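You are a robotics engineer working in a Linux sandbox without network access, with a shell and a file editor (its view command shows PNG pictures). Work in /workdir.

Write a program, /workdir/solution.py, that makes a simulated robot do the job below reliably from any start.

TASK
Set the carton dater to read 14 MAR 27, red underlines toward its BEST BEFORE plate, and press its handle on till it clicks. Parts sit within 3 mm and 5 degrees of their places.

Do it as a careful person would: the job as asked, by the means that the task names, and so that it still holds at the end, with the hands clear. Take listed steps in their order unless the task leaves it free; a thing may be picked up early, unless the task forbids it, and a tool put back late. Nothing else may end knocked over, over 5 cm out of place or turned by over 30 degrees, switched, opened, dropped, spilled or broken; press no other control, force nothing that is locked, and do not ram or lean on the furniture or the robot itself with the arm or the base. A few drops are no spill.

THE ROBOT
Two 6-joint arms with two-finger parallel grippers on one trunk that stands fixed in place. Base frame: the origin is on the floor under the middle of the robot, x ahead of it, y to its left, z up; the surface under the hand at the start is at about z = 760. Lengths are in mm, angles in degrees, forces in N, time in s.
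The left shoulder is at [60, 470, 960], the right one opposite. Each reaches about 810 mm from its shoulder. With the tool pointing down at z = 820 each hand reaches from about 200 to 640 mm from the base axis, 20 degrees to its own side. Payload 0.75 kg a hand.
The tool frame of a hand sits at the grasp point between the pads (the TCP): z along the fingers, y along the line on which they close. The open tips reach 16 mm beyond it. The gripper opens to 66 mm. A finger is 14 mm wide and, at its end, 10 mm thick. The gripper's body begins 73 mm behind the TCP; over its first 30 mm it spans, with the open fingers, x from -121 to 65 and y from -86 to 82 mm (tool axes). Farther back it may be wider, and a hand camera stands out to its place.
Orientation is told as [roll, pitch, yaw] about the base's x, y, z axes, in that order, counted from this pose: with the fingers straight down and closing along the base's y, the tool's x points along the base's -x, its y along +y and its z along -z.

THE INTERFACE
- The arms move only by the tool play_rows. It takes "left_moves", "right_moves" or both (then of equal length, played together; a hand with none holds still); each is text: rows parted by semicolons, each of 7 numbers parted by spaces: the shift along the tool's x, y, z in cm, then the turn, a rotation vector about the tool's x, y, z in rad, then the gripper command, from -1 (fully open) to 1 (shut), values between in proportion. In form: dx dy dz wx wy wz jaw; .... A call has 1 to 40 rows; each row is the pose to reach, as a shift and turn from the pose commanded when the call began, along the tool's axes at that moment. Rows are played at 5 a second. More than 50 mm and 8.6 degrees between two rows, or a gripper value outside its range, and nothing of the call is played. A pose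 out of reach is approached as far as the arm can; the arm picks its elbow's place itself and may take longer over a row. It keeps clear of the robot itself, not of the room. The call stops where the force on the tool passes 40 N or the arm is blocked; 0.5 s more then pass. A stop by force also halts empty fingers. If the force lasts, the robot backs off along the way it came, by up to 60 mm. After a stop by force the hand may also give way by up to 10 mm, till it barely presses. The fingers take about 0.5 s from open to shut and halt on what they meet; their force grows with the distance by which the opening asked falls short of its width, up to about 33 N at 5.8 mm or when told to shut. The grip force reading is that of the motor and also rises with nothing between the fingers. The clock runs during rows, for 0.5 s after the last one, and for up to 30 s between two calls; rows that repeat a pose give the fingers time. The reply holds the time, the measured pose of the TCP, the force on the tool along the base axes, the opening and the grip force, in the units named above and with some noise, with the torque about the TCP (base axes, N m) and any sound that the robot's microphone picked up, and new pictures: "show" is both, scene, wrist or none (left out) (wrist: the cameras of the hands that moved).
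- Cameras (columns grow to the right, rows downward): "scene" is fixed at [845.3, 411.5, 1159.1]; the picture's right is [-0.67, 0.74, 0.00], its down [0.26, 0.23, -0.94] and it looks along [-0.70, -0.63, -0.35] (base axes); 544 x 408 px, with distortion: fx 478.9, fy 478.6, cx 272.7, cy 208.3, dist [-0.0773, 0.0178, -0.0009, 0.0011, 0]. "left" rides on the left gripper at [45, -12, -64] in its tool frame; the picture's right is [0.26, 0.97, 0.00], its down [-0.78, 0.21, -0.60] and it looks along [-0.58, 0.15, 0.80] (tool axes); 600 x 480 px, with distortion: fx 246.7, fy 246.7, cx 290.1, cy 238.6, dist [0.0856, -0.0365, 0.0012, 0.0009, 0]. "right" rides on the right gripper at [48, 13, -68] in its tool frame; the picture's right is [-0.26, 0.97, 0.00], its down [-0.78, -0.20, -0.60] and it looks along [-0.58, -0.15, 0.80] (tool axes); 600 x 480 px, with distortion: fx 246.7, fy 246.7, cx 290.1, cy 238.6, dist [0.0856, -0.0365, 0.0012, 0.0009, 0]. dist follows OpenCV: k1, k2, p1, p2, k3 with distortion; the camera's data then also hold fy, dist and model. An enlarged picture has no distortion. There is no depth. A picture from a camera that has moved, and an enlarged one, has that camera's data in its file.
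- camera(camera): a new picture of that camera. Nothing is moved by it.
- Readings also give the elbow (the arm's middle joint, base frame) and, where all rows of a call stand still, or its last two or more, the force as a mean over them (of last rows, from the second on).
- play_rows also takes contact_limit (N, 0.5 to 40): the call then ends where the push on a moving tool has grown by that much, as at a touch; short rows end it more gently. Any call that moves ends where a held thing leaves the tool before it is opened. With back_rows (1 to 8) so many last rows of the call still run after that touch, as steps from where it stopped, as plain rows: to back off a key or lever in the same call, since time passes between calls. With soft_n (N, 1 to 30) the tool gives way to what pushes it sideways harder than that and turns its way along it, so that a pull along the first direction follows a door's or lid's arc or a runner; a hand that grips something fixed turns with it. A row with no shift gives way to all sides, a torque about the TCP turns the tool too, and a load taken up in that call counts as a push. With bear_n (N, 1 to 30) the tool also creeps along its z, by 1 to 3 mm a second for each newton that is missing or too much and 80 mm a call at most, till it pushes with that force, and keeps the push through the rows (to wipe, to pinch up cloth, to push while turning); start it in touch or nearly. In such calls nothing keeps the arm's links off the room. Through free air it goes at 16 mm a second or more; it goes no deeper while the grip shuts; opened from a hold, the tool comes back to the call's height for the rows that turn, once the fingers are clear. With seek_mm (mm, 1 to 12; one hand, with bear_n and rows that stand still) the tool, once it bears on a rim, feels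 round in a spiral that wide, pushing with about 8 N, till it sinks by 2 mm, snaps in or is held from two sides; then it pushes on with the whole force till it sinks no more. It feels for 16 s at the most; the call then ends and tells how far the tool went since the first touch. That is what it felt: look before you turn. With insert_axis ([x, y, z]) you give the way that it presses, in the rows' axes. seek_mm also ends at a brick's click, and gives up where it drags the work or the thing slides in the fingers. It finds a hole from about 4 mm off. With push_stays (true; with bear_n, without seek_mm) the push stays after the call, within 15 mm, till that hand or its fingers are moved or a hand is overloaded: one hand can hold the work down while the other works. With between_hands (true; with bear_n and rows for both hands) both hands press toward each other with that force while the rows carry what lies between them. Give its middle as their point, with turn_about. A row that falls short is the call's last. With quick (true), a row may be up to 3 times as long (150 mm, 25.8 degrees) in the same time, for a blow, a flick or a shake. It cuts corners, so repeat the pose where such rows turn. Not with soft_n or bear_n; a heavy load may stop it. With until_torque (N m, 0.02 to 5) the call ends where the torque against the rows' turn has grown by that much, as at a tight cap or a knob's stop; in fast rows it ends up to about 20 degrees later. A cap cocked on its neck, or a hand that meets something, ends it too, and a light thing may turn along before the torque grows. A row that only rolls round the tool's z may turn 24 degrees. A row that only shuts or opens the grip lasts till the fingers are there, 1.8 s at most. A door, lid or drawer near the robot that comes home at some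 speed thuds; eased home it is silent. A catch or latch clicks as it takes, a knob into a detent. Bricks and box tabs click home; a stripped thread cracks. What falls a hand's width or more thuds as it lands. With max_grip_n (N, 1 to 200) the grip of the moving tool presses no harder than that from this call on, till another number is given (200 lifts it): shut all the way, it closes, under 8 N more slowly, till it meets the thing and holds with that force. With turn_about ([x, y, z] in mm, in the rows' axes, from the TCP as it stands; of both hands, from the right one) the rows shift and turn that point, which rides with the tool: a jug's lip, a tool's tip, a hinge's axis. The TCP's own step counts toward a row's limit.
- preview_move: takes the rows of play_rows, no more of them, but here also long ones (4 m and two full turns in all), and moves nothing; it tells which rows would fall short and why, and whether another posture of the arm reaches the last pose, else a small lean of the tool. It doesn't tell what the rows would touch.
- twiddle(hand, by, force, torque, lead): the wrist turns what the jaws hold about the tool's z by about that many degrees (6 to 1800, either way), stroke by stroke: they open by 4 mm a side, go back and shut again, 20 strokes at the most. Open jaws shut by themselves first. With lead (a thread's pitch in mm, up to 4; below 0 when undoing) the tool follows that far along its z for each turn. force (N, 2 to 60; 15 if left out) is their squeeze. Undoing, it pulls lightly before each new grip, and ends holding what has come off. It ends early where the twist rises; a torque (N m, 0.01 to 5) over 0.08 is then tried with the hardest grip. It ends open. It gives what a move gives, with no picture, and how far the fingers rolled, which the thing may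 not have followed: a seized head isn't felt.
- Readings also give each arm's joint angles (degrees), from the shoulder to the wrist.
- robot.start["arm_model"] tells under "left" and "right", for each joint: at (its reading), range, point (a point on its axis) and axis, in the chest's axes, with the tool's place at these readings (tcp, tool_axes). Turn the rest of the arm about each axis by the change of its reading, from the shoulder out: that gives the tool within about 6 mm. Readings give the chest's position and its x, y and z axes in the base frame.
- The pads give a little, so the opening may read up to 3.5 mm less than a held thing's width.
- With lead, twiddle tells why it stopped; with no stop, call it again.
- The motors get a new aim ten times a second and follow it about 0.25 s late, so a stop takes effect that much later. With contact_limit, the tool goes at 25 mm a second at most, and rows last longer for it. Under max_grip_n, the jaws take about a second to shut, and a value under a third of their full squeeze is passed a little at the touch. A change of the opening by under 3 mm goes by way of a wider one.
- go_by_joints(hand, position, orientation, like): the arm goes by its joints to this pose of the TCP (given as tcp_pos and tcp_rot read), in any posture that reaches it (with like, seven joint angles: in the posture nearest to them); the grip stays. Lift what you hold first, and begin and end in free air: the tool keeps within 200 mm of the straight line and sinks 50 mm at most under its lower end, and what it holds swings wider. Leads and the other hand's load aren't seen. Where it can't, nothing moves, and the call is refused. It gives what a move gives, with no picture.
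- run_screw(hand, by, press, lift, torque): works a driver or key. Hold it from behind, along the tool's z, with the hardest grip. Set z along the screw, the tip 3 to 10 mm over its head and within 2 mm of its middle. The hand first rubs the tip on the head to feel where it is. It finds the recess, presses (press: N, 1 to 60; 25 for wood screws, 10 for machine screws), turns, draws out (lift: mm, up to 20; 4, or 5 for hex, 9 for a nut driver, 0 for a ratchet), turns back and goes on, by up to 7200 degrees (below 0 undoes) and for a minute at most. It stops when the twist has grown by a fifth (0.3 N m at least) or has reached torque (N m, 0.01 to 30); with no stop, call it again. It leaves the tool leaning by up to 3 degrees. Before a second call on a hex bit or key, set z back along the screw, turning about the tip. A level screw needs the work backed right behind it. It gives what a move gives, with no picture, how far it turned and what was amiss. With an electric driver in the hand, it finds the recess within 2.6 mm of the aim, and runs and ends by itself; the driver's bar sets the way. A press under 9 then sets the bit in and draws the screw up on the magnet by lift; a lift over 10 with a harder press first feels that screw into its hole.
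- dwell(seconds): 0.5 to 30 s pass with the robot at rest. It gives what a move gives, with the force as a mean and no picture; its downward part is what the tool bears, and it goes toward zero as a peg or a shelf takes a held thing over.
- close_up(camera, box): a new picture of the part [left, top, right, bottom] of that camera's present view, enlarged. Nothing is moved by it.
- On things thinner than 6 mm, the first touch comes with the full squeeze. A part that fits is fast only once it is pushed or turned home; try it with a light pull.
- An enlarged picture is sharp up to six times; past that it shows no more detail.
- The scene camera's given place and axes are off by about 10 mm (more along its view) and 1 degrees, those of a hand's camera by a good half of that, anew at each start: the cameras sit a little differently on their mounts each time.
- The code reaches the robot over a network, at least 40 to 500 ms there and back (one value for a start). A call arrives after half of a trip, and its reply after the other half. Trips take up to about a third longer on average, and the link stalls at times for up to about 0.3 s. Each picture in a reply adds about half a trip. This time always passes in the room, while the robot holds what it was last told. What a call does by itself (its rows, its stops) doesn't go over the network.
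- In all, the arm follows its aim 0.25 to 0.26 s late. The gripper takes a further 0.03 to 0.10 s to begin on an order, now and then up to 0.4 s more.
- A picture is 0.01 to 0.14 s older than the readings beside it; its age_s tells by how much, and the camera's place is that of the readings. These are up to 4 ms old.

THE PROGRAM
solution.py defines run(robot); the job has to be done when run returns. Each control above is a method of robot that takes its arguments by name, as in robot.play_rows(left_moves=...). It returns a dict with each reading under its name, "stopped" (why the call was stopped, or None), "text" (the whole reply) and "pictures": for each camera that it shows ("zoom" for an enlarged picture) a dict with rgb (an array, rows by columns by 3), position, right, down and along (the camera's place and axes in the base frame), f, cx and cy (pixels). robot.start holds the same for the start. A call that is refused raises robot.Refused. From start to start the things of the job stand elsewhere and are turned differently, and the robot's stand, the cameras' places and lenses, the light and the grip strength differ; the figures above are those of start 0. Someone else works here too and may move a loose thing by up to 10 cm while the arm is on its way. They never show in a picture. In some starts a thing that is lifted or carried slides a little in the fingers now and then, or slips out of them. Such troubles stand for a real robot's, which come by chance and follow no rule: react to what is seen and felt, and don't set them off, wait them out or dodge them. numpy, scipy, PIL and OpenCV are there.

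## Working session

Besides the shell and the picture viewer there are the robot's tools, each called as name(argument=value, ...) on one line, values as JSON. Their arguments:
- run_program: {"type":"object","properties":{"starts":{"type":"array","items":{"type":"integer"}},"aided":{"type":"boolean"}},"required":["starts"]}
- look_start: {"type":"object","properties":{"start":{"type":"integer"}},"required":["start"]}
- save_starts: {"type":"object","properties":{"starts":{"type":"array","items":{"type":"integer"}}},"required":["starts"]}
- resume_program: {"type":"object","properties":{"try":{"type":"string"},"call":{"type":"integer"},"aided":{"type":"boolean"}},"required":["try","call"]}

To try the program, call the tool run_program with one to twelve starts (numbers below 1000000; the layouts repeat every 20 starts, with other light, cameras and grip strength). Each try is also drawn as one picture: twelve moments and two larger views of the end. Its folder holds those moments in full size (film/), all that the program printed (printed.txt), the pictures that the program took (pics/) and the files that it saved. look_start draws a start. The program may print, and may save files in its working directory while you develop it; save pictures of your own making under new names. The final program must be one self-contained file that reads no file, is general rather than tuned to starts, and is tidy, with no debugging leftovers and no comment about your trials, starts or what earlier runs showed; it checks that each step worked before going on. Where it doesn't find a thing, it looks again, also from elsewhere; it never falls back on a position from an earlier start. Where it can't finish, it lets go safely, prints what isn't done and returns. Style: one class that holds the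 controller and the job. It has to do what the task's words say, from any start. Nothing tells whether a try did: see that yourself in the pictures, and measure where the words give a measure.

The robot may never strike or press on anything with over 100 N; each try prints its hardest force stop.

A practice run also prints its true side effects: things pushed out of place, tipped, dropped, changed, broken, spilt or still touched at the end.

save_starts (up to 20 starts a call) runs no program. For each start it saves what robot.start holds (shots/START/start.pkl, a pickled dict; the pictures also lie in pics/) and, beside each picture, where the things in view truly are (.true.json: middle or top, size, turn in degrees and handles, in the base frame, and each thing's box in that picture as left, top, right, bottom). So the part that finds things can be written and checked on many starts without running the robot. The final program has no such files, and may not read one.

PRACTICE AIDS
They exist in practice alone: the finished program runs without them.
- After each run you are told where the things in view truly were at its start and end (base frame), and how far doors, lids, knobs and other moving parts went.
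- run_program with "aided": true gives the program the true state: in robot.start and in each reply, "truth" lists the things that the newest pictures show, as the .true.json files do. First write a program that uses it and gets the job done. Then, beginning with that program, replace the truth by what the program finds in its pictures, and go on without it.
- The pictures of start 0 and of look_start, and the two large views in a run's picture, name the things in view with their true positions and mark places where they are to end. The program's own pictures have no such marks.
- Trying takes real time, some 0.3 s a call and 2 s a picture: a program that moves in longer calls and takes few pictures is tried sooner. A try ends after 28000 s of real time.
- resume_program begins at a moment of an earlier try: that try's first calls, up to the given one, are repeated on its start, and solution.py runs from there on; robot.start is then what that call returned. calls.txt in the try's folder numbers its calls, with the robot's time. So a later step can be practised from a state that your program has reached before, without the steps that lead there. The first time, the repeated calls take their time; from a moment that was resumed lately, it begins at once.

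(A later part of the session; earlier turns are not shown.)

```bash
cd /workdir/src; cat d_ctrl.py
```

```text
# --------------------------------------------------------------------------------------- job

OPENING = 38.0
CLEAR_HEIGHT = TABLE + 85  # whatever travels stays above this
RELAY = 10.0  # the cost of putting a part down and taking it again
STILL = (8, 8, 4, 0.3, 0.3, 8)  # spread of the pose of a part that stands level
IN_HAND = np.array([(4, 0.7, 4), (0.7, 8, 0.7)])  # the pads leave a part free to slide and to pivot only
RING = np.array([flat(0, 0, 0, yaw)[:3, 0] for yaw in range(0, 360, 45)])
NEARBY = offsets((7, 1), (7, 1), (9, 4.5), (6, 3))
CLOSE_BY = offsets((3, 0.6), (3, 0.6), (2, 2), (1.5, 1.5))
SLID = offsets((9, 1), z=(9, 1), turn=(24, 3), axis=(0, 1, 0))


def grasp(depth, yaw, tilt):
    """The fingertips in a part's frame; a positive tilt lowers the camera's side of the hand."""
    return flat(0, 0, -depth, yaw) @ DOWN @ pose(turn=(0, -tilt, 0))


def grips(name):
    """The ways of holding a part, each with what speaks against it."""
    if name == "handle":
        return [(grasp(14, yaw, tilt), 0) for yaw in (0, 180) for tilt in (0, 15, 30, -15)]
    return [(grasp(depth, yaw, tilt), (depth < 10) + 4 * (yaw % 180 > 0))
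            for depth in (10, 7) for yaw in (0, 90, 180, 270) for tilt in (0, 15, 30, -15)]


def breadth(name, grip):
    """How wide a part is between the fingers."""
    held = SHAPES[name].boxes[0]
    return abs(grip[:3, 1]) @ (held.high - held.low)


def hand_points(width):
    """Points on the fingers and on the gripper's body, in the frame of the tips."""
    fingers = [(x, side * (width / 2 + out * (1.5 + 0.4 * up)), -up)
               for up in (0, 4, 9, 16, 26, 38, 52) for side in (-1, 1) for out in (0, 1)
               for x in (-5 - 0.32 * up, 0, 5 + 0.22 * up)]
    body = [(x, y, z) for x in np.linspace(-125, 64, 8) for y in np.linspace(-86, 82, 7) for z in (-89, -119)]
    return np.array(fingers + body)


def gap(points, name, where):
    """How near the points come to a part."""
    points = apply(inv(where), points)
    return min(size(np.maximum(np.maximum(part.low - points, points - part.high), 0)).min()
               for part in SHAPES[name].boxes)


def corners(name):
    return np.array([corner for part in SHAPES[name].boxes
                     for corner in itertools.product(*zip(part.low, part.high))])


class Dater:
    """Controls both arms and does the job. A step that goes wrong raises RuntimeError."""

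    def __init__(self, robot):
        self.robot = robot
        self.reply = robot.start
        self.things = {}  # the poses of the loose parts that are known
        self.traces = {}  # where the parts that are lost were last
        self.fitted = []
        self.clicked = False
        self.sightings = []
        self.taken_spots = []
        self.arms = [self.new_arm(hand) for hand in HANDS]

    def new_arm(self, hand):
        picture = self.reply["pictures"][hand]
        given = inv(read_pose(self.reply, hand)) @ self.camera_pose(picture)
        camera = pose((47.5, -12.6 * SIDE[hand], -68))
        camera[:3, :3] = given[:3, :3]
        return SimpleNamespace(
            hand=hand, command=None, width=66.0, trail=np.array([FRICTION, FRICTION]), offsets=np.zeros(6),
            given=given, camera=inv(TIPS) @ camera, mount=np.zeros(3), balance=np.ones(3),
            lens=(picture["f"], np.array([picture["cx"], picture["cy"]])), holds=None, hold=None)

    # ------------------------------------------------------------------------------ moving

    def joints(self, arm):
        return backward(arm.hand, read_pose(self.reply, arm.hand))

    def tips_at(self, arm, joints):
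        return forward(arm.hand, joints + arm.offsets) @ TIPS

    def tips(self, arm):
        return self.tips_at(arm, self.joints(arm))

    def solve(self, arm, tips):
        return backward(arm.hand, tips @ inv(TIPS)) - arm.offsets

    def strain(self, arm, tips):
        """How awkward a pose is for an arm: 0 if it is easy, 100 or more if it is out of reach."""
        _, shoulder, elbow, roll, pitch, spin = self.solve(arm, tips)
        beyond = elbow < 31 or elbow > 160 or shoulder > 66 or abs(roll) > 85 or not 12 < pitch < 120
        return (100 * (beyond or abs(spin) > 168) + (max(0, 62 - elbow) / 10) ** 2
                + (max(0, abs(spin) - 145) / 20) ** 2 + (max(0, 35 - pitch) / 15) ** 2)

    def aim(self, arm, joints, ways=np.zeros(6)):
        """The command that brings the soft joints here when they come by these ways (-1, 0 or 1)."""
        spread = size((forward(arm.hand, joints)[:3, 3] - SHOULDER[arm.hand])[:2])
        sag = np.array([0, -spread / 310, -0.35, 0, 0, 0])
        falling, rising = arm.trail
        return joints + sag + np.where(ways > 0, rising, np.where(ways < 0, -falling, (rising - falling) / 2))

    def anchor(self, arm, joints):
        """Goes by joints, which makes the commanded pose known again."""
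        arm.command = self.aim(arm, joints)
        tool = forward(arm.hand, arm.command)
        angles = Rotation.from_matrix((tool @ DOWN)[:3, :3]).as_euler("xyz", degrees=True)
        self.reply = self.robot.go_by_joints(hand=arm.hand, position=tool[:3, 3].tolist(), orientation=angles.tolist(),
                                             like=list(self.reply[arm.hand + "_joint angles"]))

    def play(self, arm, commands, **options):
        """Plays joint commands as rows, with further rows where a step would be too long."""
        rows, last = [], arm.command
        for command in commands:
            step = twist(inv(forward(arm.hand, last)) @ forward(arm.hand, command))
            count = 1 + int(max(size(step[:3]) / 46, size(step[3:]) / 8.2))
            rows += [last + (command - last) * (index + 1) / count for index in range(count)]
            last = command
        jaw = 1 - arm.width / 33
        while rows:
            count = 1
            while count < min(40, len(rows)) and abs(rows[count] - arm.command).sum() < 170:
                count += 1
            origin = inv(forward(arm.hand, arm.command))
            steps = [twist(origin @ forward(arm.hand, row)) for row in rows[:count]]
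            text = "; ".join(" ".join(f"{value:.5f}" for value in (*step[:3] / 10, *np.radians(step[3:]), jaw))
                             for step in steps)
            self.reply = self.robot.play_rows(**{arm.hand + "_moves": text}, show="none", **options)
            arm.command, rows = rows[count - 1], rows[count:]
            self.clicked |= arm.holds in (None, "handle") and "click" in self.reply["text"]
            if self.reply["stopped"]:
                arm.command = self.joints(arm)
                raise RuntimeError(f"the {arm.hand} arm was {self.reply['stopped']}")

    def follow(self, arm, path, free=True):
        """Leads the joints along a path against their friction, and learns it where the way is free."""
        steps = np.diff([self.joints(arm)] + path, axis=0)
        steps[-1] = steps[-3:].sum(0)
        ways = np.sign(steps) * (abs(steps) > 0.01)
        commands = [self.aim(arm, joints, way) for joints, way in zip(path, ways)]
        self.play(arm, commands + commands[-1:] * 2 + [self.aim(arm, path[-1])])
        short = (path[-1] - self.joints(arm)) * ways[-1]
        if free:
            arm.trail += 0.6 * np.clip(short, -FRICTION, FRICTION) * [ways[-1] < 0, ways[-1] > 0]
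            arm.trail = np.clip(arm.trail, -0.2 * FRICTION, 3 * FRICTION)

    def line(self, arm, start, goal, step):
        """Joint angles along a straight line of the fingertips, setting off and arriving gently."""
        first, last = self.solve(arm, start), self.solve(arm, goal)
        count = 1 + int(1.5 * max(size(goal[:3, 3] - start[:3, 3]) / step, size(twist(inv(start) @ goal)[3:]) / 7.5,
                                  abs(last - first).max() / 7.5))
        path = []
        for share in np.linspace(0, 1, count + 1)[1:]:
            share = share**2 * (3 - 2 * share)
            between = self.tips_at(arm, first + share * (last - first))
            between[:3, 3] = start[:3, 3] + share * (goal[:3, 3] - start[:3, 3])
            path.append(self.solve(arm, between))
        return path

    def move(self, arm, goal, step=12.0, free=True):
        self.follow(arm, self.line(arm, self.tips(arm), goal, step), free)

    def lowest(self, arm, tips):
        """The height of the lowest point of a hand and of what it holds."""
        points = hand_points(arm.width)
        if arm.holds:
            points = np.r_[points, apply(arm.hold, corners(arm.holds))]
        return apply(tips, points)[:, 2].min()

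    def travel(self, arm, goal):
        """Goes up, across and down to the goal, once the other arm has made room."""
        other = self.arms[arm is self.arms[0]]
        if self.tips(other)[1, 3] * SIDE[other.hand] < 330:
            self.park(other)
        self.cross(arm, goal)

    def cross(self, arm, goal):
        start = self.tips(arm)
        stops = [start, goal]
        if size(goal[:2, 3] - start[:2, 3]) > 12 or size(twist(inv(start) @ goal)[3:]) > 10:
            stops[1:1] = [raised(end, max(0, CLEAR_HEIGHT - self.lowest(arm, end))) for end in stops]
        path = [joints for begin, end in zip(stops, stops[1:]) if size(twist(inv(begin) @ end)) > 1e-3
                for joints in self.line(arm, begin, end, 20.0 if size(end[:2, 3] - begin[:2, 3]) < 12 else 40.0)]
        if path:
            self.follow(arm, path)
        if size(self.tips(arm)[:3, 3] - goal[:3, 3]) > 20:
            self.anchor(arm, self.solve(arm, raised(self.tips(arm), 15)))
            raise RuntimeError(f"the {arm.hand} arm did not get where it should")

    def resting(self, arm):
        return flat(340, 380 * SIDE[arm.hand], 960) @ DOWN

    def park(self, arm):
        self.cross(arm, self.resting(arm))

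    def settle(self, arm, goal, point=(0, 0, 0), tolerance=0.4, slack=1.2):
        """Brings a point that rides with the tips onto its goal; the wrist alone does the last bit."""
        def miss(joints):
            tips = self.tips_at(arm, joints)
            return np.r_[apply(goal, point) - apply(tips, point), twist(goal @ inv(tips))[5]]

        for _ in range(7):
            joints = self.joints(arm)
            error = miss(joints)
            if abs(error[2]) > slack or size(error[:2]) > 3.5:
                self.move(arm, goal)
            elif size(error[:2]) > tolerance or abs(error[3]) > 2 * tolerance:
                slopes = np.array([error - miss(joints + nudge) for nudge in np.eye(6)[3:]]).T
                turn = np.linalg.lstsq(slopes[[0, 1, 3]], error[[0, 1, 3]], rcond=None)[0]
                self.follow(arm, [joints + np.r_[0, 0, 0, turn * (abs(turn) > (0.04, 0.04, 0.2))]])
            else:
                return

    def set_jaws(self, arm, width):
        if width != arm.width:
            arm.width = width
            self.play(arm, [arm.command] * 3)

    # ----------------------------------------------------------------------------- looking

    def camera_pose(self, picture):
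        matrix = pose(picture["position"])
        matrix[:3, :3] = Rotation.from_matrix(np.c_[picture["right"], picture["down"], picture["along"]]).as_matrix()
        return matrix

    def eye(self, arm, tips):
        return tips @ pose(turn=arm.mount) @ arm.camera

    def photograph(self, arm, points=None):
        """Takes the whole picture, or an enlarged one of these points."""
        low, extent = np.zeros(2), np.array([600.0, 480.0])
        if points is not None:
            focal, centre = arm.lens
            seen = apply(inv(self.eye(arm, self.tips(arm))), points)
            spots = np.clip(seen[:, :2] / np.maximum(seen[:, 2:], 1) * focal * 1.03 + centre, 0, extent)
            part = extent * np.clip((np.ptp(spots, axis=0) / extent).max(), 0.18, 1)
            low, extent = np.clip((spots.min(0) + spots.max(0) - part) / 2, 0, extent - part), part
        reply = self.robot.close_up(camera=arm.hand, box=[int(value) for value in (*low, *(low + extent))])
        return reply["pictures"]["zoom"]

    def view_of(self, arm, picture):
        joints = backward(arm.hand, self.camera_pose(picture) @ inv(arm.given))
        tips = self.tips_at(arm, joints)
        view = SimpleNamespace(image=(picture["rgb"] * arm.balance).astype(np.float32), focal=picture["f"],
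                               centre=np.array([picture["cx"], picture["cy"]]), pose=self.eye(arm, tips),
                               tips=tips, joints=joints)
        view.mask = finger_mask(view, tips, self.reply[arm.hand + "_grip_width"])
        return view

    def look(self, arm, point, radius):
        return self.view_of(arm, self.photograph(arm, point + radius * RING))

    def vantage(self, arm, point, distance, turn=0.0):
        """A pose from which the camera has a free view of a point, leaning as little as it may."""
        x, y = point[:2] - SHOULDER[arm.hand][:2]
        stand_off = flat(0, 0, 0, turn) @ DOWN @ pose(np.array([0.26, 0, -1]) * distance - arm.camera[:3, 3])
        choices = [flat(*point, np.degrees(np.arctan2(y, x))) @ pose(turn=(0, -tilt, 0)) @ stand_off
                   for tilt in range(0, 50, 7)]
        choices = [raised(tips, max(0, CLEAR_HEIGHT - self.lowest(arm, tips))) for tips in choices]
        costs = [self.strain(arm, tips) + 0.3 * index for index, tips in enumerate(choices)]
        return choices[np.argmin(costs)] if min(costs) < 50 else None

    def places(self, name):
        """Where a part belongs; the handle fits either way round."""
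        if name == "handle":
            return [self.things["frame"] @ flat(0, 6, SHAPES[name].height, yaw) for yaw in (0, 180)]
        return [self.things["frame"] @ pose(POCKETS[DATE.index(name)] + (0, 0, HEAD))]

    def known(self, but=None):
        """The names and poses of the parts that stand about or are fitted."""
        fitted = [(name, self.places(name)[0]) for name in self.fitted if "frame" in self.things]
        return [(name, where) for name, where in [*self.things.items(), *fitted] if name != but]

    def others(self, name, arm, view):
        """The parts that may hide a part in this view."""
        found = [(SHAPES[other], where) for other, where in self.known(name)]
        if arm.holds not in (None, name):
            found.append((SHAPES[arm.holds], view.tips @ arm.hold))
        return found

    def track(self, arm, view, name, guess, grid, spread=STILL):
        """Measures a part that is within a grid of offsets from the guess."""
        form, others = SHAPES[name], self.others(name, arm, view)
        edges = visible_edges(form, guess, view, others)
        edges = edges[~blind(view, project(view, apply(guess, edges[:, :3])))] if len(edges) else edges
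        starts = [guess, *best_offsets(view, guess, edges, grid, 0.7)[:7:3]] if len(edges) > 20 else [guess]
        fits = []
        for start in starts:
            fit = SimpleNamespace(pose=start)
            for reaches in ((2, 1.2), (0.7, 0.4, 0.4)):
                fit = fit_edges(view, fit.pose, visible_edges(form, fit.pose, view, others), reaches, spread, guess)
            fits.append(fit)
        return max(fits, key=lambda fit: fit.count)

    def lose(self, name):
        self.traces[name] = self.things.pop(name)[:3, 3]
        raise RuntimeError(f"part {name} is not where it was expected")

    def observe(self, arm, view, name, grid):
        """Measures a standing part anew, and forgets it if it is gone."""
        fit = self.track(arm, view, name, self.things[name], grid)
        if fit.score < 0.65 or (name in GLYPHS and read_top(view, fit.pose)[0].name != name):
            self.lose(name)
        self.things[name] = levelled(fit.pose)

    def check_hold(self, arm, view):
        """Measures how the held part sits between the fingers."""
        spread = np.sqrt(IN_HAND**2 @ arm.hold[:3, :3] ** 2).ravel()
        fit = self.track(arm, view, arm.holds, view.tips @ arm.hold, inv(arm.hold) @ SLID @ arm.hold, spread)
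        if fit.score < 0.55:
            raise RuntimeError(f"part {arm.holds} is not seen between the fingers")
        arm.hold = inv(view.tips) @ fit.pose

    def is_free(self, arm, view, points):
        """Whether the bare table shows at these points, as far as the hand lets them be seen."""
        for form, where in self.others(None, arm, view)[-1:]:
            for part in form.boxes:
                points = points[~behind(part, apply(inv(where), view.pose[:3, 3]), apply(inv(where), points), 3)]
        spots = project(view, points)
        colours = sample(view.image, spots[None])[0][~blind(view, spots)]
        table = np.median(view.image[view.mask == 0], axis=0).mean()
        return np.sum((np.ptp(colours, axis=1) > 0.25 * colours.max(1)) | (colours.max(1) < 0.35 * table)) < 8

    def scan(self, arm, view):
        """Notes every loose part that this view shows."""
        busy = self.fitted + [other.holds for other in self.arms]
        for name in ("frame", "case", "handle"):
            fit = None if name in busy else find_large(view, name, 0.5, self.others(name, arm, view))
            if fit is not None:
                self.things[name] = levelled(fit.pose)
        for block in find_blocks(view):
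            if block.name not in busy:
                self.things[block.name] = levelled(self.track(arm, view, block.name, block.pose, NEARBY).pose)

    def search(self, name):
        """Looks where a part was last, then ever farther from there and from changing sides."""
        trace = self.traces.get(name, np.array([380.0, 0.0, TABLE]))[:2]
        spots = [trace, trace] + sorted((np.array([x, y]) for x in (310, 430) for y in range(-480, 481, 120)),
                                        key=lambda spot: size(spot - trace))
        for spot, turn in zip(spots, itertools.cycle((0, 70, 0, -70))):
            point = np.r_[spot, TABLE + 25]
            for arm in sorted(self.arms, key=lambda arm: (arm.holds is not None, size(point - SHOULDER[arm.hand]))):
                tips = self.vantage(arm, point, 270, turn)
                if tips is not None:
                    self.travel(arm, tips)
                    self.set_jaws(arm, 0.0 if arm.holds else 66.0)
                    self.scan(arm, self.look(arm, point, 140))
                    break
            if name in self.things:
                return
        raise RuntimeError(f"part {name} was not found")

    # -------------------------------------------------------------------------- calibrating

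    def calibrate(self):
        for arm in self.arms:
            self.anchor(arm, self.solve(arm, raised(self.resting(arm), 40)))
        for arm in self.arms:
            pictures = []
            for x, y, z, yaw in ((330, 330, 1020, 0), (440, 240, 1000, -20), (330, 120, 1010, -20)):
                self.travel(arm, flat(x, y * SIDE[arm.hand], z, yaw * SIDE[arm.hand]) @ DOWN)
                pictures.append(self.photograph(arm))
            self.calibrate_camera(arm, pictures)
            for picture in pictures:
                self.sight(arm, self.view_of(arm, picture), ("frame", "case", "handle"))
        for name in ("frame", "case"):
            if name not in self.things:
                self.search(name)
        for arm in self.arms[::-1]:
            near, far = sorted(("frame", "case"), key=lambda name: size(self.things[name][:3, 3] - SHOULDER[arm.hand]))
            for name, distance, turn in ((far, 270, 0), (near, 280, 0), (near, 200, 125), (near, 250, 65),
                                         (near, 200, 0), (near, 250, -65), (near, 200, -125)):
                tips = self.vantage(arm, self.things[name][:3, 3], distance, turn)
                if tips is not None:
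                    self.travel(arm, tips)
                    self.sight(arm, self.look(arm, self.things[name][:3, 3], 115), (name,))
        self.traces = dict.fromkeys(DATE, self.things["case"][:3, 3])
        if "handle" in self.things:
            self.traces["handle"] = self.things.pop("handle")[:3, 3]

    def calibrate_camera(self, arm, pictures):
        """Takes the colour balance from the table and the camera's place from the fingers."""
        colours = np.vstack([picture["rgb"][:200:4, ::4].reshape(-1, 3) for picture in pictures]).astype(float)
        white = np.median(colours[colours.sum(1) >= np.median(colours.sum(1))], axis=0)
        arm.balance = white.mean() / white
        view = self.view_of(arm, pictures[0])
        brightest = np.max([picture["rgb"] for picture in pictures], axis=0)
        view.image, view.mask, view.pose = 16 * np.sqrt(brightest.astype(np.float32)), 0 * view.mask, arm.camera
        edges = finger_edges(self.reply[arm.hand + "_grip_width"])
        fits = [fit_edges(view, start, edges, (2.5, 1.5, 0.8, 0.6), (9, 9, 9, 0.3, 0.3, 0.3))
                for start in best_offsets(view, np.eye(4), edges, offsets((21, 1.5), (21, 1.5), (24, 2)), 0.9)[:8]]
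        arm.camera = pose(-max(fits, key=lambda fit: fit.count).pose[:3, 3]) @ arm.camera

    def sight(self, arm, view, names):
        """Looks for large parts, and refits the arms' calibration to all that has been seen."""
        for name in names:
            fit = find_large(view, name, 6.0)
            if fit is not None:
                self.things[name] = levelled(fit.pose)
                if name != "handle":
                    self.sightings.append((arm, view.joints, name, inv(view.pose) @ fit.pose))
        if self.sightings:
            self.adjust()

    def adjust(self):
        """Fits the joints' offsets and the cameras' turns so that all sightings agree and lie level."""
        names = sorted({sighting[2] for sighting in self.sightings})

        def misses(values):
            for arm, own in zip(self.arms, values[:18].reshape(2, 9)):
                arm.offsets, arm.mount = own[:6], own[6:]
            for name, (x, y, yaw) in zip(names, values[18:].reshape(-1, 3)):
                self.things[name] = flat(x, y, TABLE + SHAPES[name].height, yaw)
            errors = []
            for arm, joints, name, seen in self.sightings:
                error = twist(inv(self.things[name]) @ self.eye(arm, self.tips_at(arm, joints)) @ seen)
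                if name == "case" and abs(error[5]) > 90:
                    error = twist(pose(error[:3], error[3:]) @ flat(0, 0, 0, 180))
                errors.append(error / (1, 1, 1.5, 1.2 if name == "frame" else 0.5, 0.5, 0.3) * 220 / size(seen[:3, 3]))
            return np.r_[np.ravel(errors), values[:18] / np.tile((2, 2, 2, 5, 5, 5, 0.8, 0.8, 0.8), 2)]

        values = np.concatenate([np.r_[arm.offsets, arm.mount] for arm in self.arms]
                                + [np.r_[self.things[name][:2, 3], heading(self.things[name])] for name in names])
        for loss in ("soft_l1", "cauchy"):
            values = least_squares(misses, values, loss=loss, f_scale=2.0, x_scale="jac", max_nfev=20).x
        misses(values)
```

```bash
cd /workdir/src; cat e_job.py; cat z_debug.py
```

```text
    # ---------------------------------------------------------------------------- planning

    def cost(self, arm, name, where, grip):
        """How bad it is to take or leave a part here with this grip: 100 or more if it will not do."""
        tips = where @ grip
        cost = (lean(tips @ DOWN) / 18) ** 2
        if cost > 10:
            return 200.0
        cost += max(self.strain(arm, tips), self.strain(arm, raised(tips, 50)))
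        if cost < 100:
            points = apply(tips, np.r_[hand_points(breadth(name, grip)), hand_points(OPENING)])
            room = min([points[:, 2].min() - TABLE] + [gap(points, *other) for other in self.known(name)])
            cost += 100 * (room < 0.5) + max(0, 3.5 - room) ** 2
        return cost

    def fitting_cost(self, arm, name, grip):
        return min(self.cost(arm, name, place, grip) for place in self.places(name))

    def ways(self, name):
        """Every way of holding a part, with the cost of getting it from there into its place."""
        ways = [SimpleNamespace(arm=arm, grip=grip, drawback=drawback, cost=self.fitting_cost(arm, name, grip))
                for arm in self.arms for grip, drawback in grips(name)]
        limit = min(way.cost + way.drawback for way in ways) + RELAY
        if limit > 100:
            raise RuntimeError(f"neither hand reaches the place of part {name}")
        for way in ways:
            way.direct = way.cost < limit
            way.cost = min(way.cost, limit) + way.drawback
        return ways, limit

    def best_way(self, name, where, ways):
        """The cheapest way of taking a part that stands here, and its whole cost."""
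        best, least = None, 100.0
        for way in sorted(ways, key=lambda way: way.cost):
            if way.cost < least:
                cost = way.cost + self.cost(way.arm, name, where, way.grip)
                best, least = (way, cost) if cost < least else (best, least)
        return best, least

    def choose_spot(self, arm):
        """A free place on the table from which the held part can be taken on to the frame."""
        name = arm.holds
        ways = [way for way in self.ways(name)[0] if way.direct]

        def crowding(points):
            room = min([gap(points, *other) for other in self.known()]
                       + [size(points[:, :2] - spot).min() - 20 for spot in self.taken_spots])
            return 100 * (room < 20 or points[:, 0].min() < 265) + (max(0, 55 - room) / 12) ** 2

        spots = [flat(x, y, TABLE + SHAPES[name].height) for x in range(285, 446, 20) for y in range(-240, 241, 20)]
        spots.sort(key=lambda spot: crowding(spot[None, :3, 3] - (0, 0, 20))
                   + sum(max(0, size(spot[:3, 3] - SHOULDER[hand]) - 500) / 25 for hand in HANDS))
        best, least = None, 100.0
        for where in (spot @ flat(0, 0, 0, yaw) for spot in spots[:14] for yaw in range(0, 360, 30)):
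            cost = crowding(apply(where, corners(name))) + self.cost(arm, name, where, inv(arm.hold))
            if cost < least:
                cost += self.best_way(name, where, ways)[1]
                best, least = (where, cost) if cost < least else (best, least)
        if best is None:
            raise RuntimeError(f"there is no free place for part {name}")
        return best

    def order(self):
        """The blocks in an order that leaves the camera a free view of each pocket."""
        way = min(self.ways("MAR")[0], key=lambda way: way.cost)
        return DATE if way.grip[0, 0] > 0 else DATE[::-1]

    # ---------------------------------------------------------------------------- handling

    def look_at(self, arm, name, where, margin):
        points = apply(where, corners(name))
        return self.view_of(arm, self.photograph(arm, np.vstack([points + shift for shift in margin * RING])))

    def grips_part(self, arm):
        return abs(self.reply[arm.hand + "_grip_width"] + 1 - breadth(arm.holds, inv(arm.hold))) < 3

    def take(self, arm, name, grip):
        self.set_jaws(arm, OPENING)
        for height, grid, margin in ((45, NEARBY, 14), (17, NEARBY, 8)):
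            self.travel(arm, raised(self.things[name] @ grip, height))
            self.observe(arm, self.look_at(arm, name, self.things[name], margin), name, grid)
        goal = self.things[name] @ grip
        self.settle(arm, raised(goal, 17), tolerance=1.0, slack=3.0)
        self.move(arm, goal)
        self.settle(arm, goal, tolerance=0.7)
        arm.holds, arm.hold = name, inv(self.tips(arm)) @ self.things.pop(name)
        self.set_jaws(arm, 0.0)
        if not self.grips_part(arm):
            raise RuntimeError(f"the fingers did not close on part {name}")
        self.move(arm, raised(self.tips(arm), 30), step=8.0, free=False)
        self.check_hold(arm, self.look_at(arm, name, self.tips(arm) @ arm.hold, 8))

    def lower(self, arm, where, overshoot):
        """Lowers the held part to a pose, and tells how far above it the part stays."""
        for _ in range(3):
            self.move(arm, raised(where, -overshoot) @ inv(arm.hold), step=4.0, free=False)
            short = (self.tips(arm) @ arm.hold)[2, 3] - where[2, 3]
            if short < 1.2:
                break
        return short

    def release(self, arm):
        """Opens the fingers, lifts the hand off, and notes where the part should now stand."""
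        name, arm.holds = arm.holds, None
        self.things[name] = levelled(self.tips(arm) @ arm.hold)
        self.set_jaws(arm, OPENING)
        self.move(arm, raised(self.tips(arm), 32))

    def put_down(self, arm):
        name, where = arm.holds, self.choose_spot(arm)
        self.travel(arm, raised(where, CLEAR_HEIGHT - TABLE) @ inv(arm.hold))
        ground = apply(where, offsets((84 if name == "handle" else 33, 3), (33, 3))[:, :3, 3]) * (1, 1, 0) + (0, 0, TABLE)
        view = self.view_of(arm, self.photograph(arm, np.r_[ground, apply(self.tips(arm) @ arm.hold, corners(name))]))
        self.check_hold(arm, view)
        if not self.is_free(arm, view, ground):
            self.taken_spots.append(where[:2, 3])
            raise RuntimeError("the place on the table is taken")
        self.move(arm, raised(where, 10) @ inv(arm.hold), step=20.0)
        if self.lower(arm, where, 4.0) > 5:
            self.taken_spots.append(where[:2, 3])
            raise RuntimeError(f"part {name} did not come down on the table")
        self.release(arm)

    def look_at_frame(self, arm, name):
        """An enlarged view of a part's place, of the part, and of the frame around it."""
        place = self.places(name)[0]
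        around = [(x, y, -HEAD) for x in (-42, 42) for y in (-36, 14)]
        if name == "handle":
            return self.look_at(arm, "frame", self.things["frame"], 15)
        points = apply(place, np.r_[around, corners(name)])
        if arm.holds:
            points = np.r_[points, apply(self.tips(arm) @ arm.hold, corners(name))]
        return self.view_of(arm, self.photograph(arm, points))

    def insert(self, arm):
        name = arm.holds
        entry = PEG if name == "handle" else SHANK
        foot = (0, 0, -SHAPES[name].height)
        index = np.argmin([self.cost(arm, name, place, inv(arm.hold)) for place in self.places(name)])

        def above(height):
            return raised(self.places(name)[index], height)

        for height, grid in ((24, NEARBY), (6, CLOSE_BY)):
            self.travel(arm, above(entry + height) @ inv(arm.hold))
            view = self.look_at_frame(arm, name)
            self.check_hold(arm, view)
            self.observe(arm, view, "frame", grid)
        self.settle(arm, above(entry + 4) @ inv(arm.hold), apply(arm.hold, foot), slack=2.0)
        if self.lower(arm, above(entry - 6), 2.0) > 4:
            raise RuntimeError(f"part {name} caught on the rim")
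        self.lower(arm, above(0), 3.0)
        if name == "handle":
            self.press(arm, above(0) @ inv(arm.hold))
        self.release(arm)
        self.inspect(arm, name)

    def press(self, arm, goal):
        """Pushes down ever harder till the handle clicks."""
        self.clicked = False
        for depth in (8, 14, 20, 26, 32):
            self.move(arm, raised(goal, -depth), step=5.0, free=False)
            if self.clicked:
                break
        self.move(arm, self.tips(arm), free=False)

    def inspect(self, arm, name):
        """Checks that a part sits in its place, and if so counts it as fitted."""
        view = self.look_at_frame(arm, name)
        fit = self.track(arm, view, name, self.things[name], NEARBY, (8, 8, 8, 2, 2, 8))
        if fit.score < 0.65:
            self.lose(name)
        self.things[name] = fit.pose
        self.observe(arm, view, "frame", CLOSE_BY)
        error = min((twist(inv(place) @ fit.pose) for place in self.places(name)), key=size)
        print("   error", error)
        if size(error[:3]) > 2.2 or size(error[3:]) > 4:
            raise RuntimeError(f"part {name} does not sit in its place")
        del self.things[name]
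        self.fitted.append(name)

    def recover(self):
        """After a mishap: lets go of what is not properly held, and lifts the hands clear."""
        for arm in self.arms:
            if arm.holds and not self.grips_part(arm):
                self.traces[arm.holds], arm.holds = self.tips(arm)[:3, 3], None
                self.set_jaws(arm, OPENING)
            rise = CLEAR_HEIGHT - self.lowest(arm, self.tips(arm))
            if rise > 5:
                self.move(arm, raised(self.tips(arm), rise), free=False)

    def advance(self, name):
        """Takes the next step toward getting a part into its place."""
        holder = next((arm for arm in self.arms if arm.holds == name), None)
        if "frame" not in self.things:
            self.search("frame")
        elif holder and self.fitting_cost(holder, name, inv(holder.hold)) < self.ways(name)[1] + 3:
            self.insert(holder)
        elif holder:
            self.put_down(holder)
        elif name not in self.things:
            self.search(name)
        else:
            way = self.best_way(name, self.things[name], self.ways(name)[0])[0]
            if way is None:
                raise RuntimeError(f"part {name} cannot be taken where it is")
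            self.take(way.arm, name, way.grip)

    def install(self, name):
        mishaps = 0
        while name not in self.fitted:
            try:
                self.advance(name)
            except RuntimeError as mishap:
                print(f"Trouble: {mishap}")
                mishaps += 1
                if mishaps > 3:
                    raise
                self.recover()

    def run(self):
        try:
            self.calibrate()
            for name in ("handle", "MAR"):
                self.search(name)
            for name in self.order() + ("handle",):
                self.install(name)
            print("The dater reads 14 MAR 27 and its handle is on.")
        except RuntimeError as failure:
            missing = [name for name in DATE + ("handle",) if name not in self.fitted]
            print(f"Not done: {', '.join(missing)} not fitted, because {failure}.")
        for arm in self.arms:
            self.park(arm)


def run(robot):
    Dater(robot).run()


import pickle, time
np.set_printoptions(precision=2, suppress=True, linewidth=200)
DBG = SimpleNamespace(views=[], fits=[], pics=0, moves=[], truth=None)


def _wrap():
    C = Dater
    follow, view_of, photograph = C.follow, C.view_of, C.photograph

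    def f(self, arm, path, free=True):
        q0 = self.joints(arm); tr = arm.trail.copy()
        follow(self, arm, path, free)
        q = self.joints(arm)
        e = self.tips_at(arm, q)[:3, 3] - self.tips_at(arm, path[-1])[:3, 3]
        DBG.moves.append((self.reply['clock'], arm.hand, q0, np.array(path), q, tr, free, self.reply[arm.hand + '_wrist_force']))
        if VERBOSE:
            print('   mv %.1f' % self.reply['clock'], arm.hand[0], len(path), 'd', self.tips_at(arm, path[-1])[:3, 3] - self.tips_at(arm, q0)[:3, 3], 'err', e, 'dq', q - path[-1], '' if free else ('F', self.reply[arm.hand + '_wrist_force']))
    C.follow = f

    def ph(self, arm, points=None):
        p = photograph(self, arm, points); DBG.pics += 1; p['n'] = DBG.pics
        return p
    C.photograph = ph

    def vo(self, arm, p):
        v = view_of(self, arm, p); v.n = p['n']
        DBG.views.append(dict(n=p['n'], hand=arm.hand, focal=v.focal, centre=v.centre, pose=v.pose, tips=v.tips, joints=v.joints, balance=arm.balance, width=self.reply[arm.hand + '_grip_width'], things=dict(self.things), holds=arm.holds, hold=arm.hold, clock=self.reply['clock'], camera=arm.camera, mount=arm.mount))
        return v
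    C.view_of = vo
    track = C.track
    play = C.play

    def pl(self, arm, commands, **k):
        try:
            play(self, arm, commands, **k)
        finally:
            odd = [l for l in self.reply['text'].split('\n') if not l.startswith(('left_', 'right_', 'chest', 'clock', 'left joints allow', 'right joints allow'))]
            if odd: print('   TEXT', odd, [k for k in self.reply if not k.startswith(('left', 'right', 'chest'))])
    C.play = pl

    def tk(self, arm, view, name, guess, *a, **k):
        fit = track(self, arm, view, name, guess, *a, **k)
        DBG.fits.append((view.n, name, fit))
        print('  pic', view.n, 'track', name, 'score %.2f n %d' % (fit.score, fit.count), 'moved', twist(inv(guess) @ fit.pose), 'at', fit.pose[:3, 3], '%.1f' % heading(fit.pose))
        return fit
    C.track = tk
    for n in [n for n in ('calibrate', 'search', 'take', 'put_down', 'insert', 'seated', 'press', 'recover', 'inspect', 'choose_spot', 'release', 'lower') if hasattr(C, n)]:
        def mk(n, g):
            def w(self, *a, **k):
                print('%.1f' % self.reply['clock'], '>>', n, [x.hand if hasattr(x, 'hand') else x if isinstance(x, str) else twist(x) if getattr(x, 'shape', 0) == (4, 4) else '.' for x in a])
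                r = g(self, *a, **k)
                if n == 'calibrate':
                    for arm in self.arms: print(arm.hand, 'offsets', arm.offsets, 'mount', arm.mount, 'cam', arm.camera[:3, 3], 'bal', arm.balance)
                    for arm, j, name, seen in self.sightings: print('  ', arm.hand, name, twist(inv(self.things[name]) @ self.eye(arm, self.tips_at(arm, j)) @ seen))
                    print({k: (v[:3, 3], round(heading(v), 1)) for k, v in self.things.items()})
                if isinstance(r, (bool, np.bool_, float)): print('   ->', r)
                return r
            setattr(C, n, w)
        mk(n, getattr(C, n))


VERBOSE = True
_wrap()
_run = run


def run(robot):
    try:
        _run(robot)
    finally:
        pickle.dump(vars(DBG), open('dbg.pkl', 'wb'))
```

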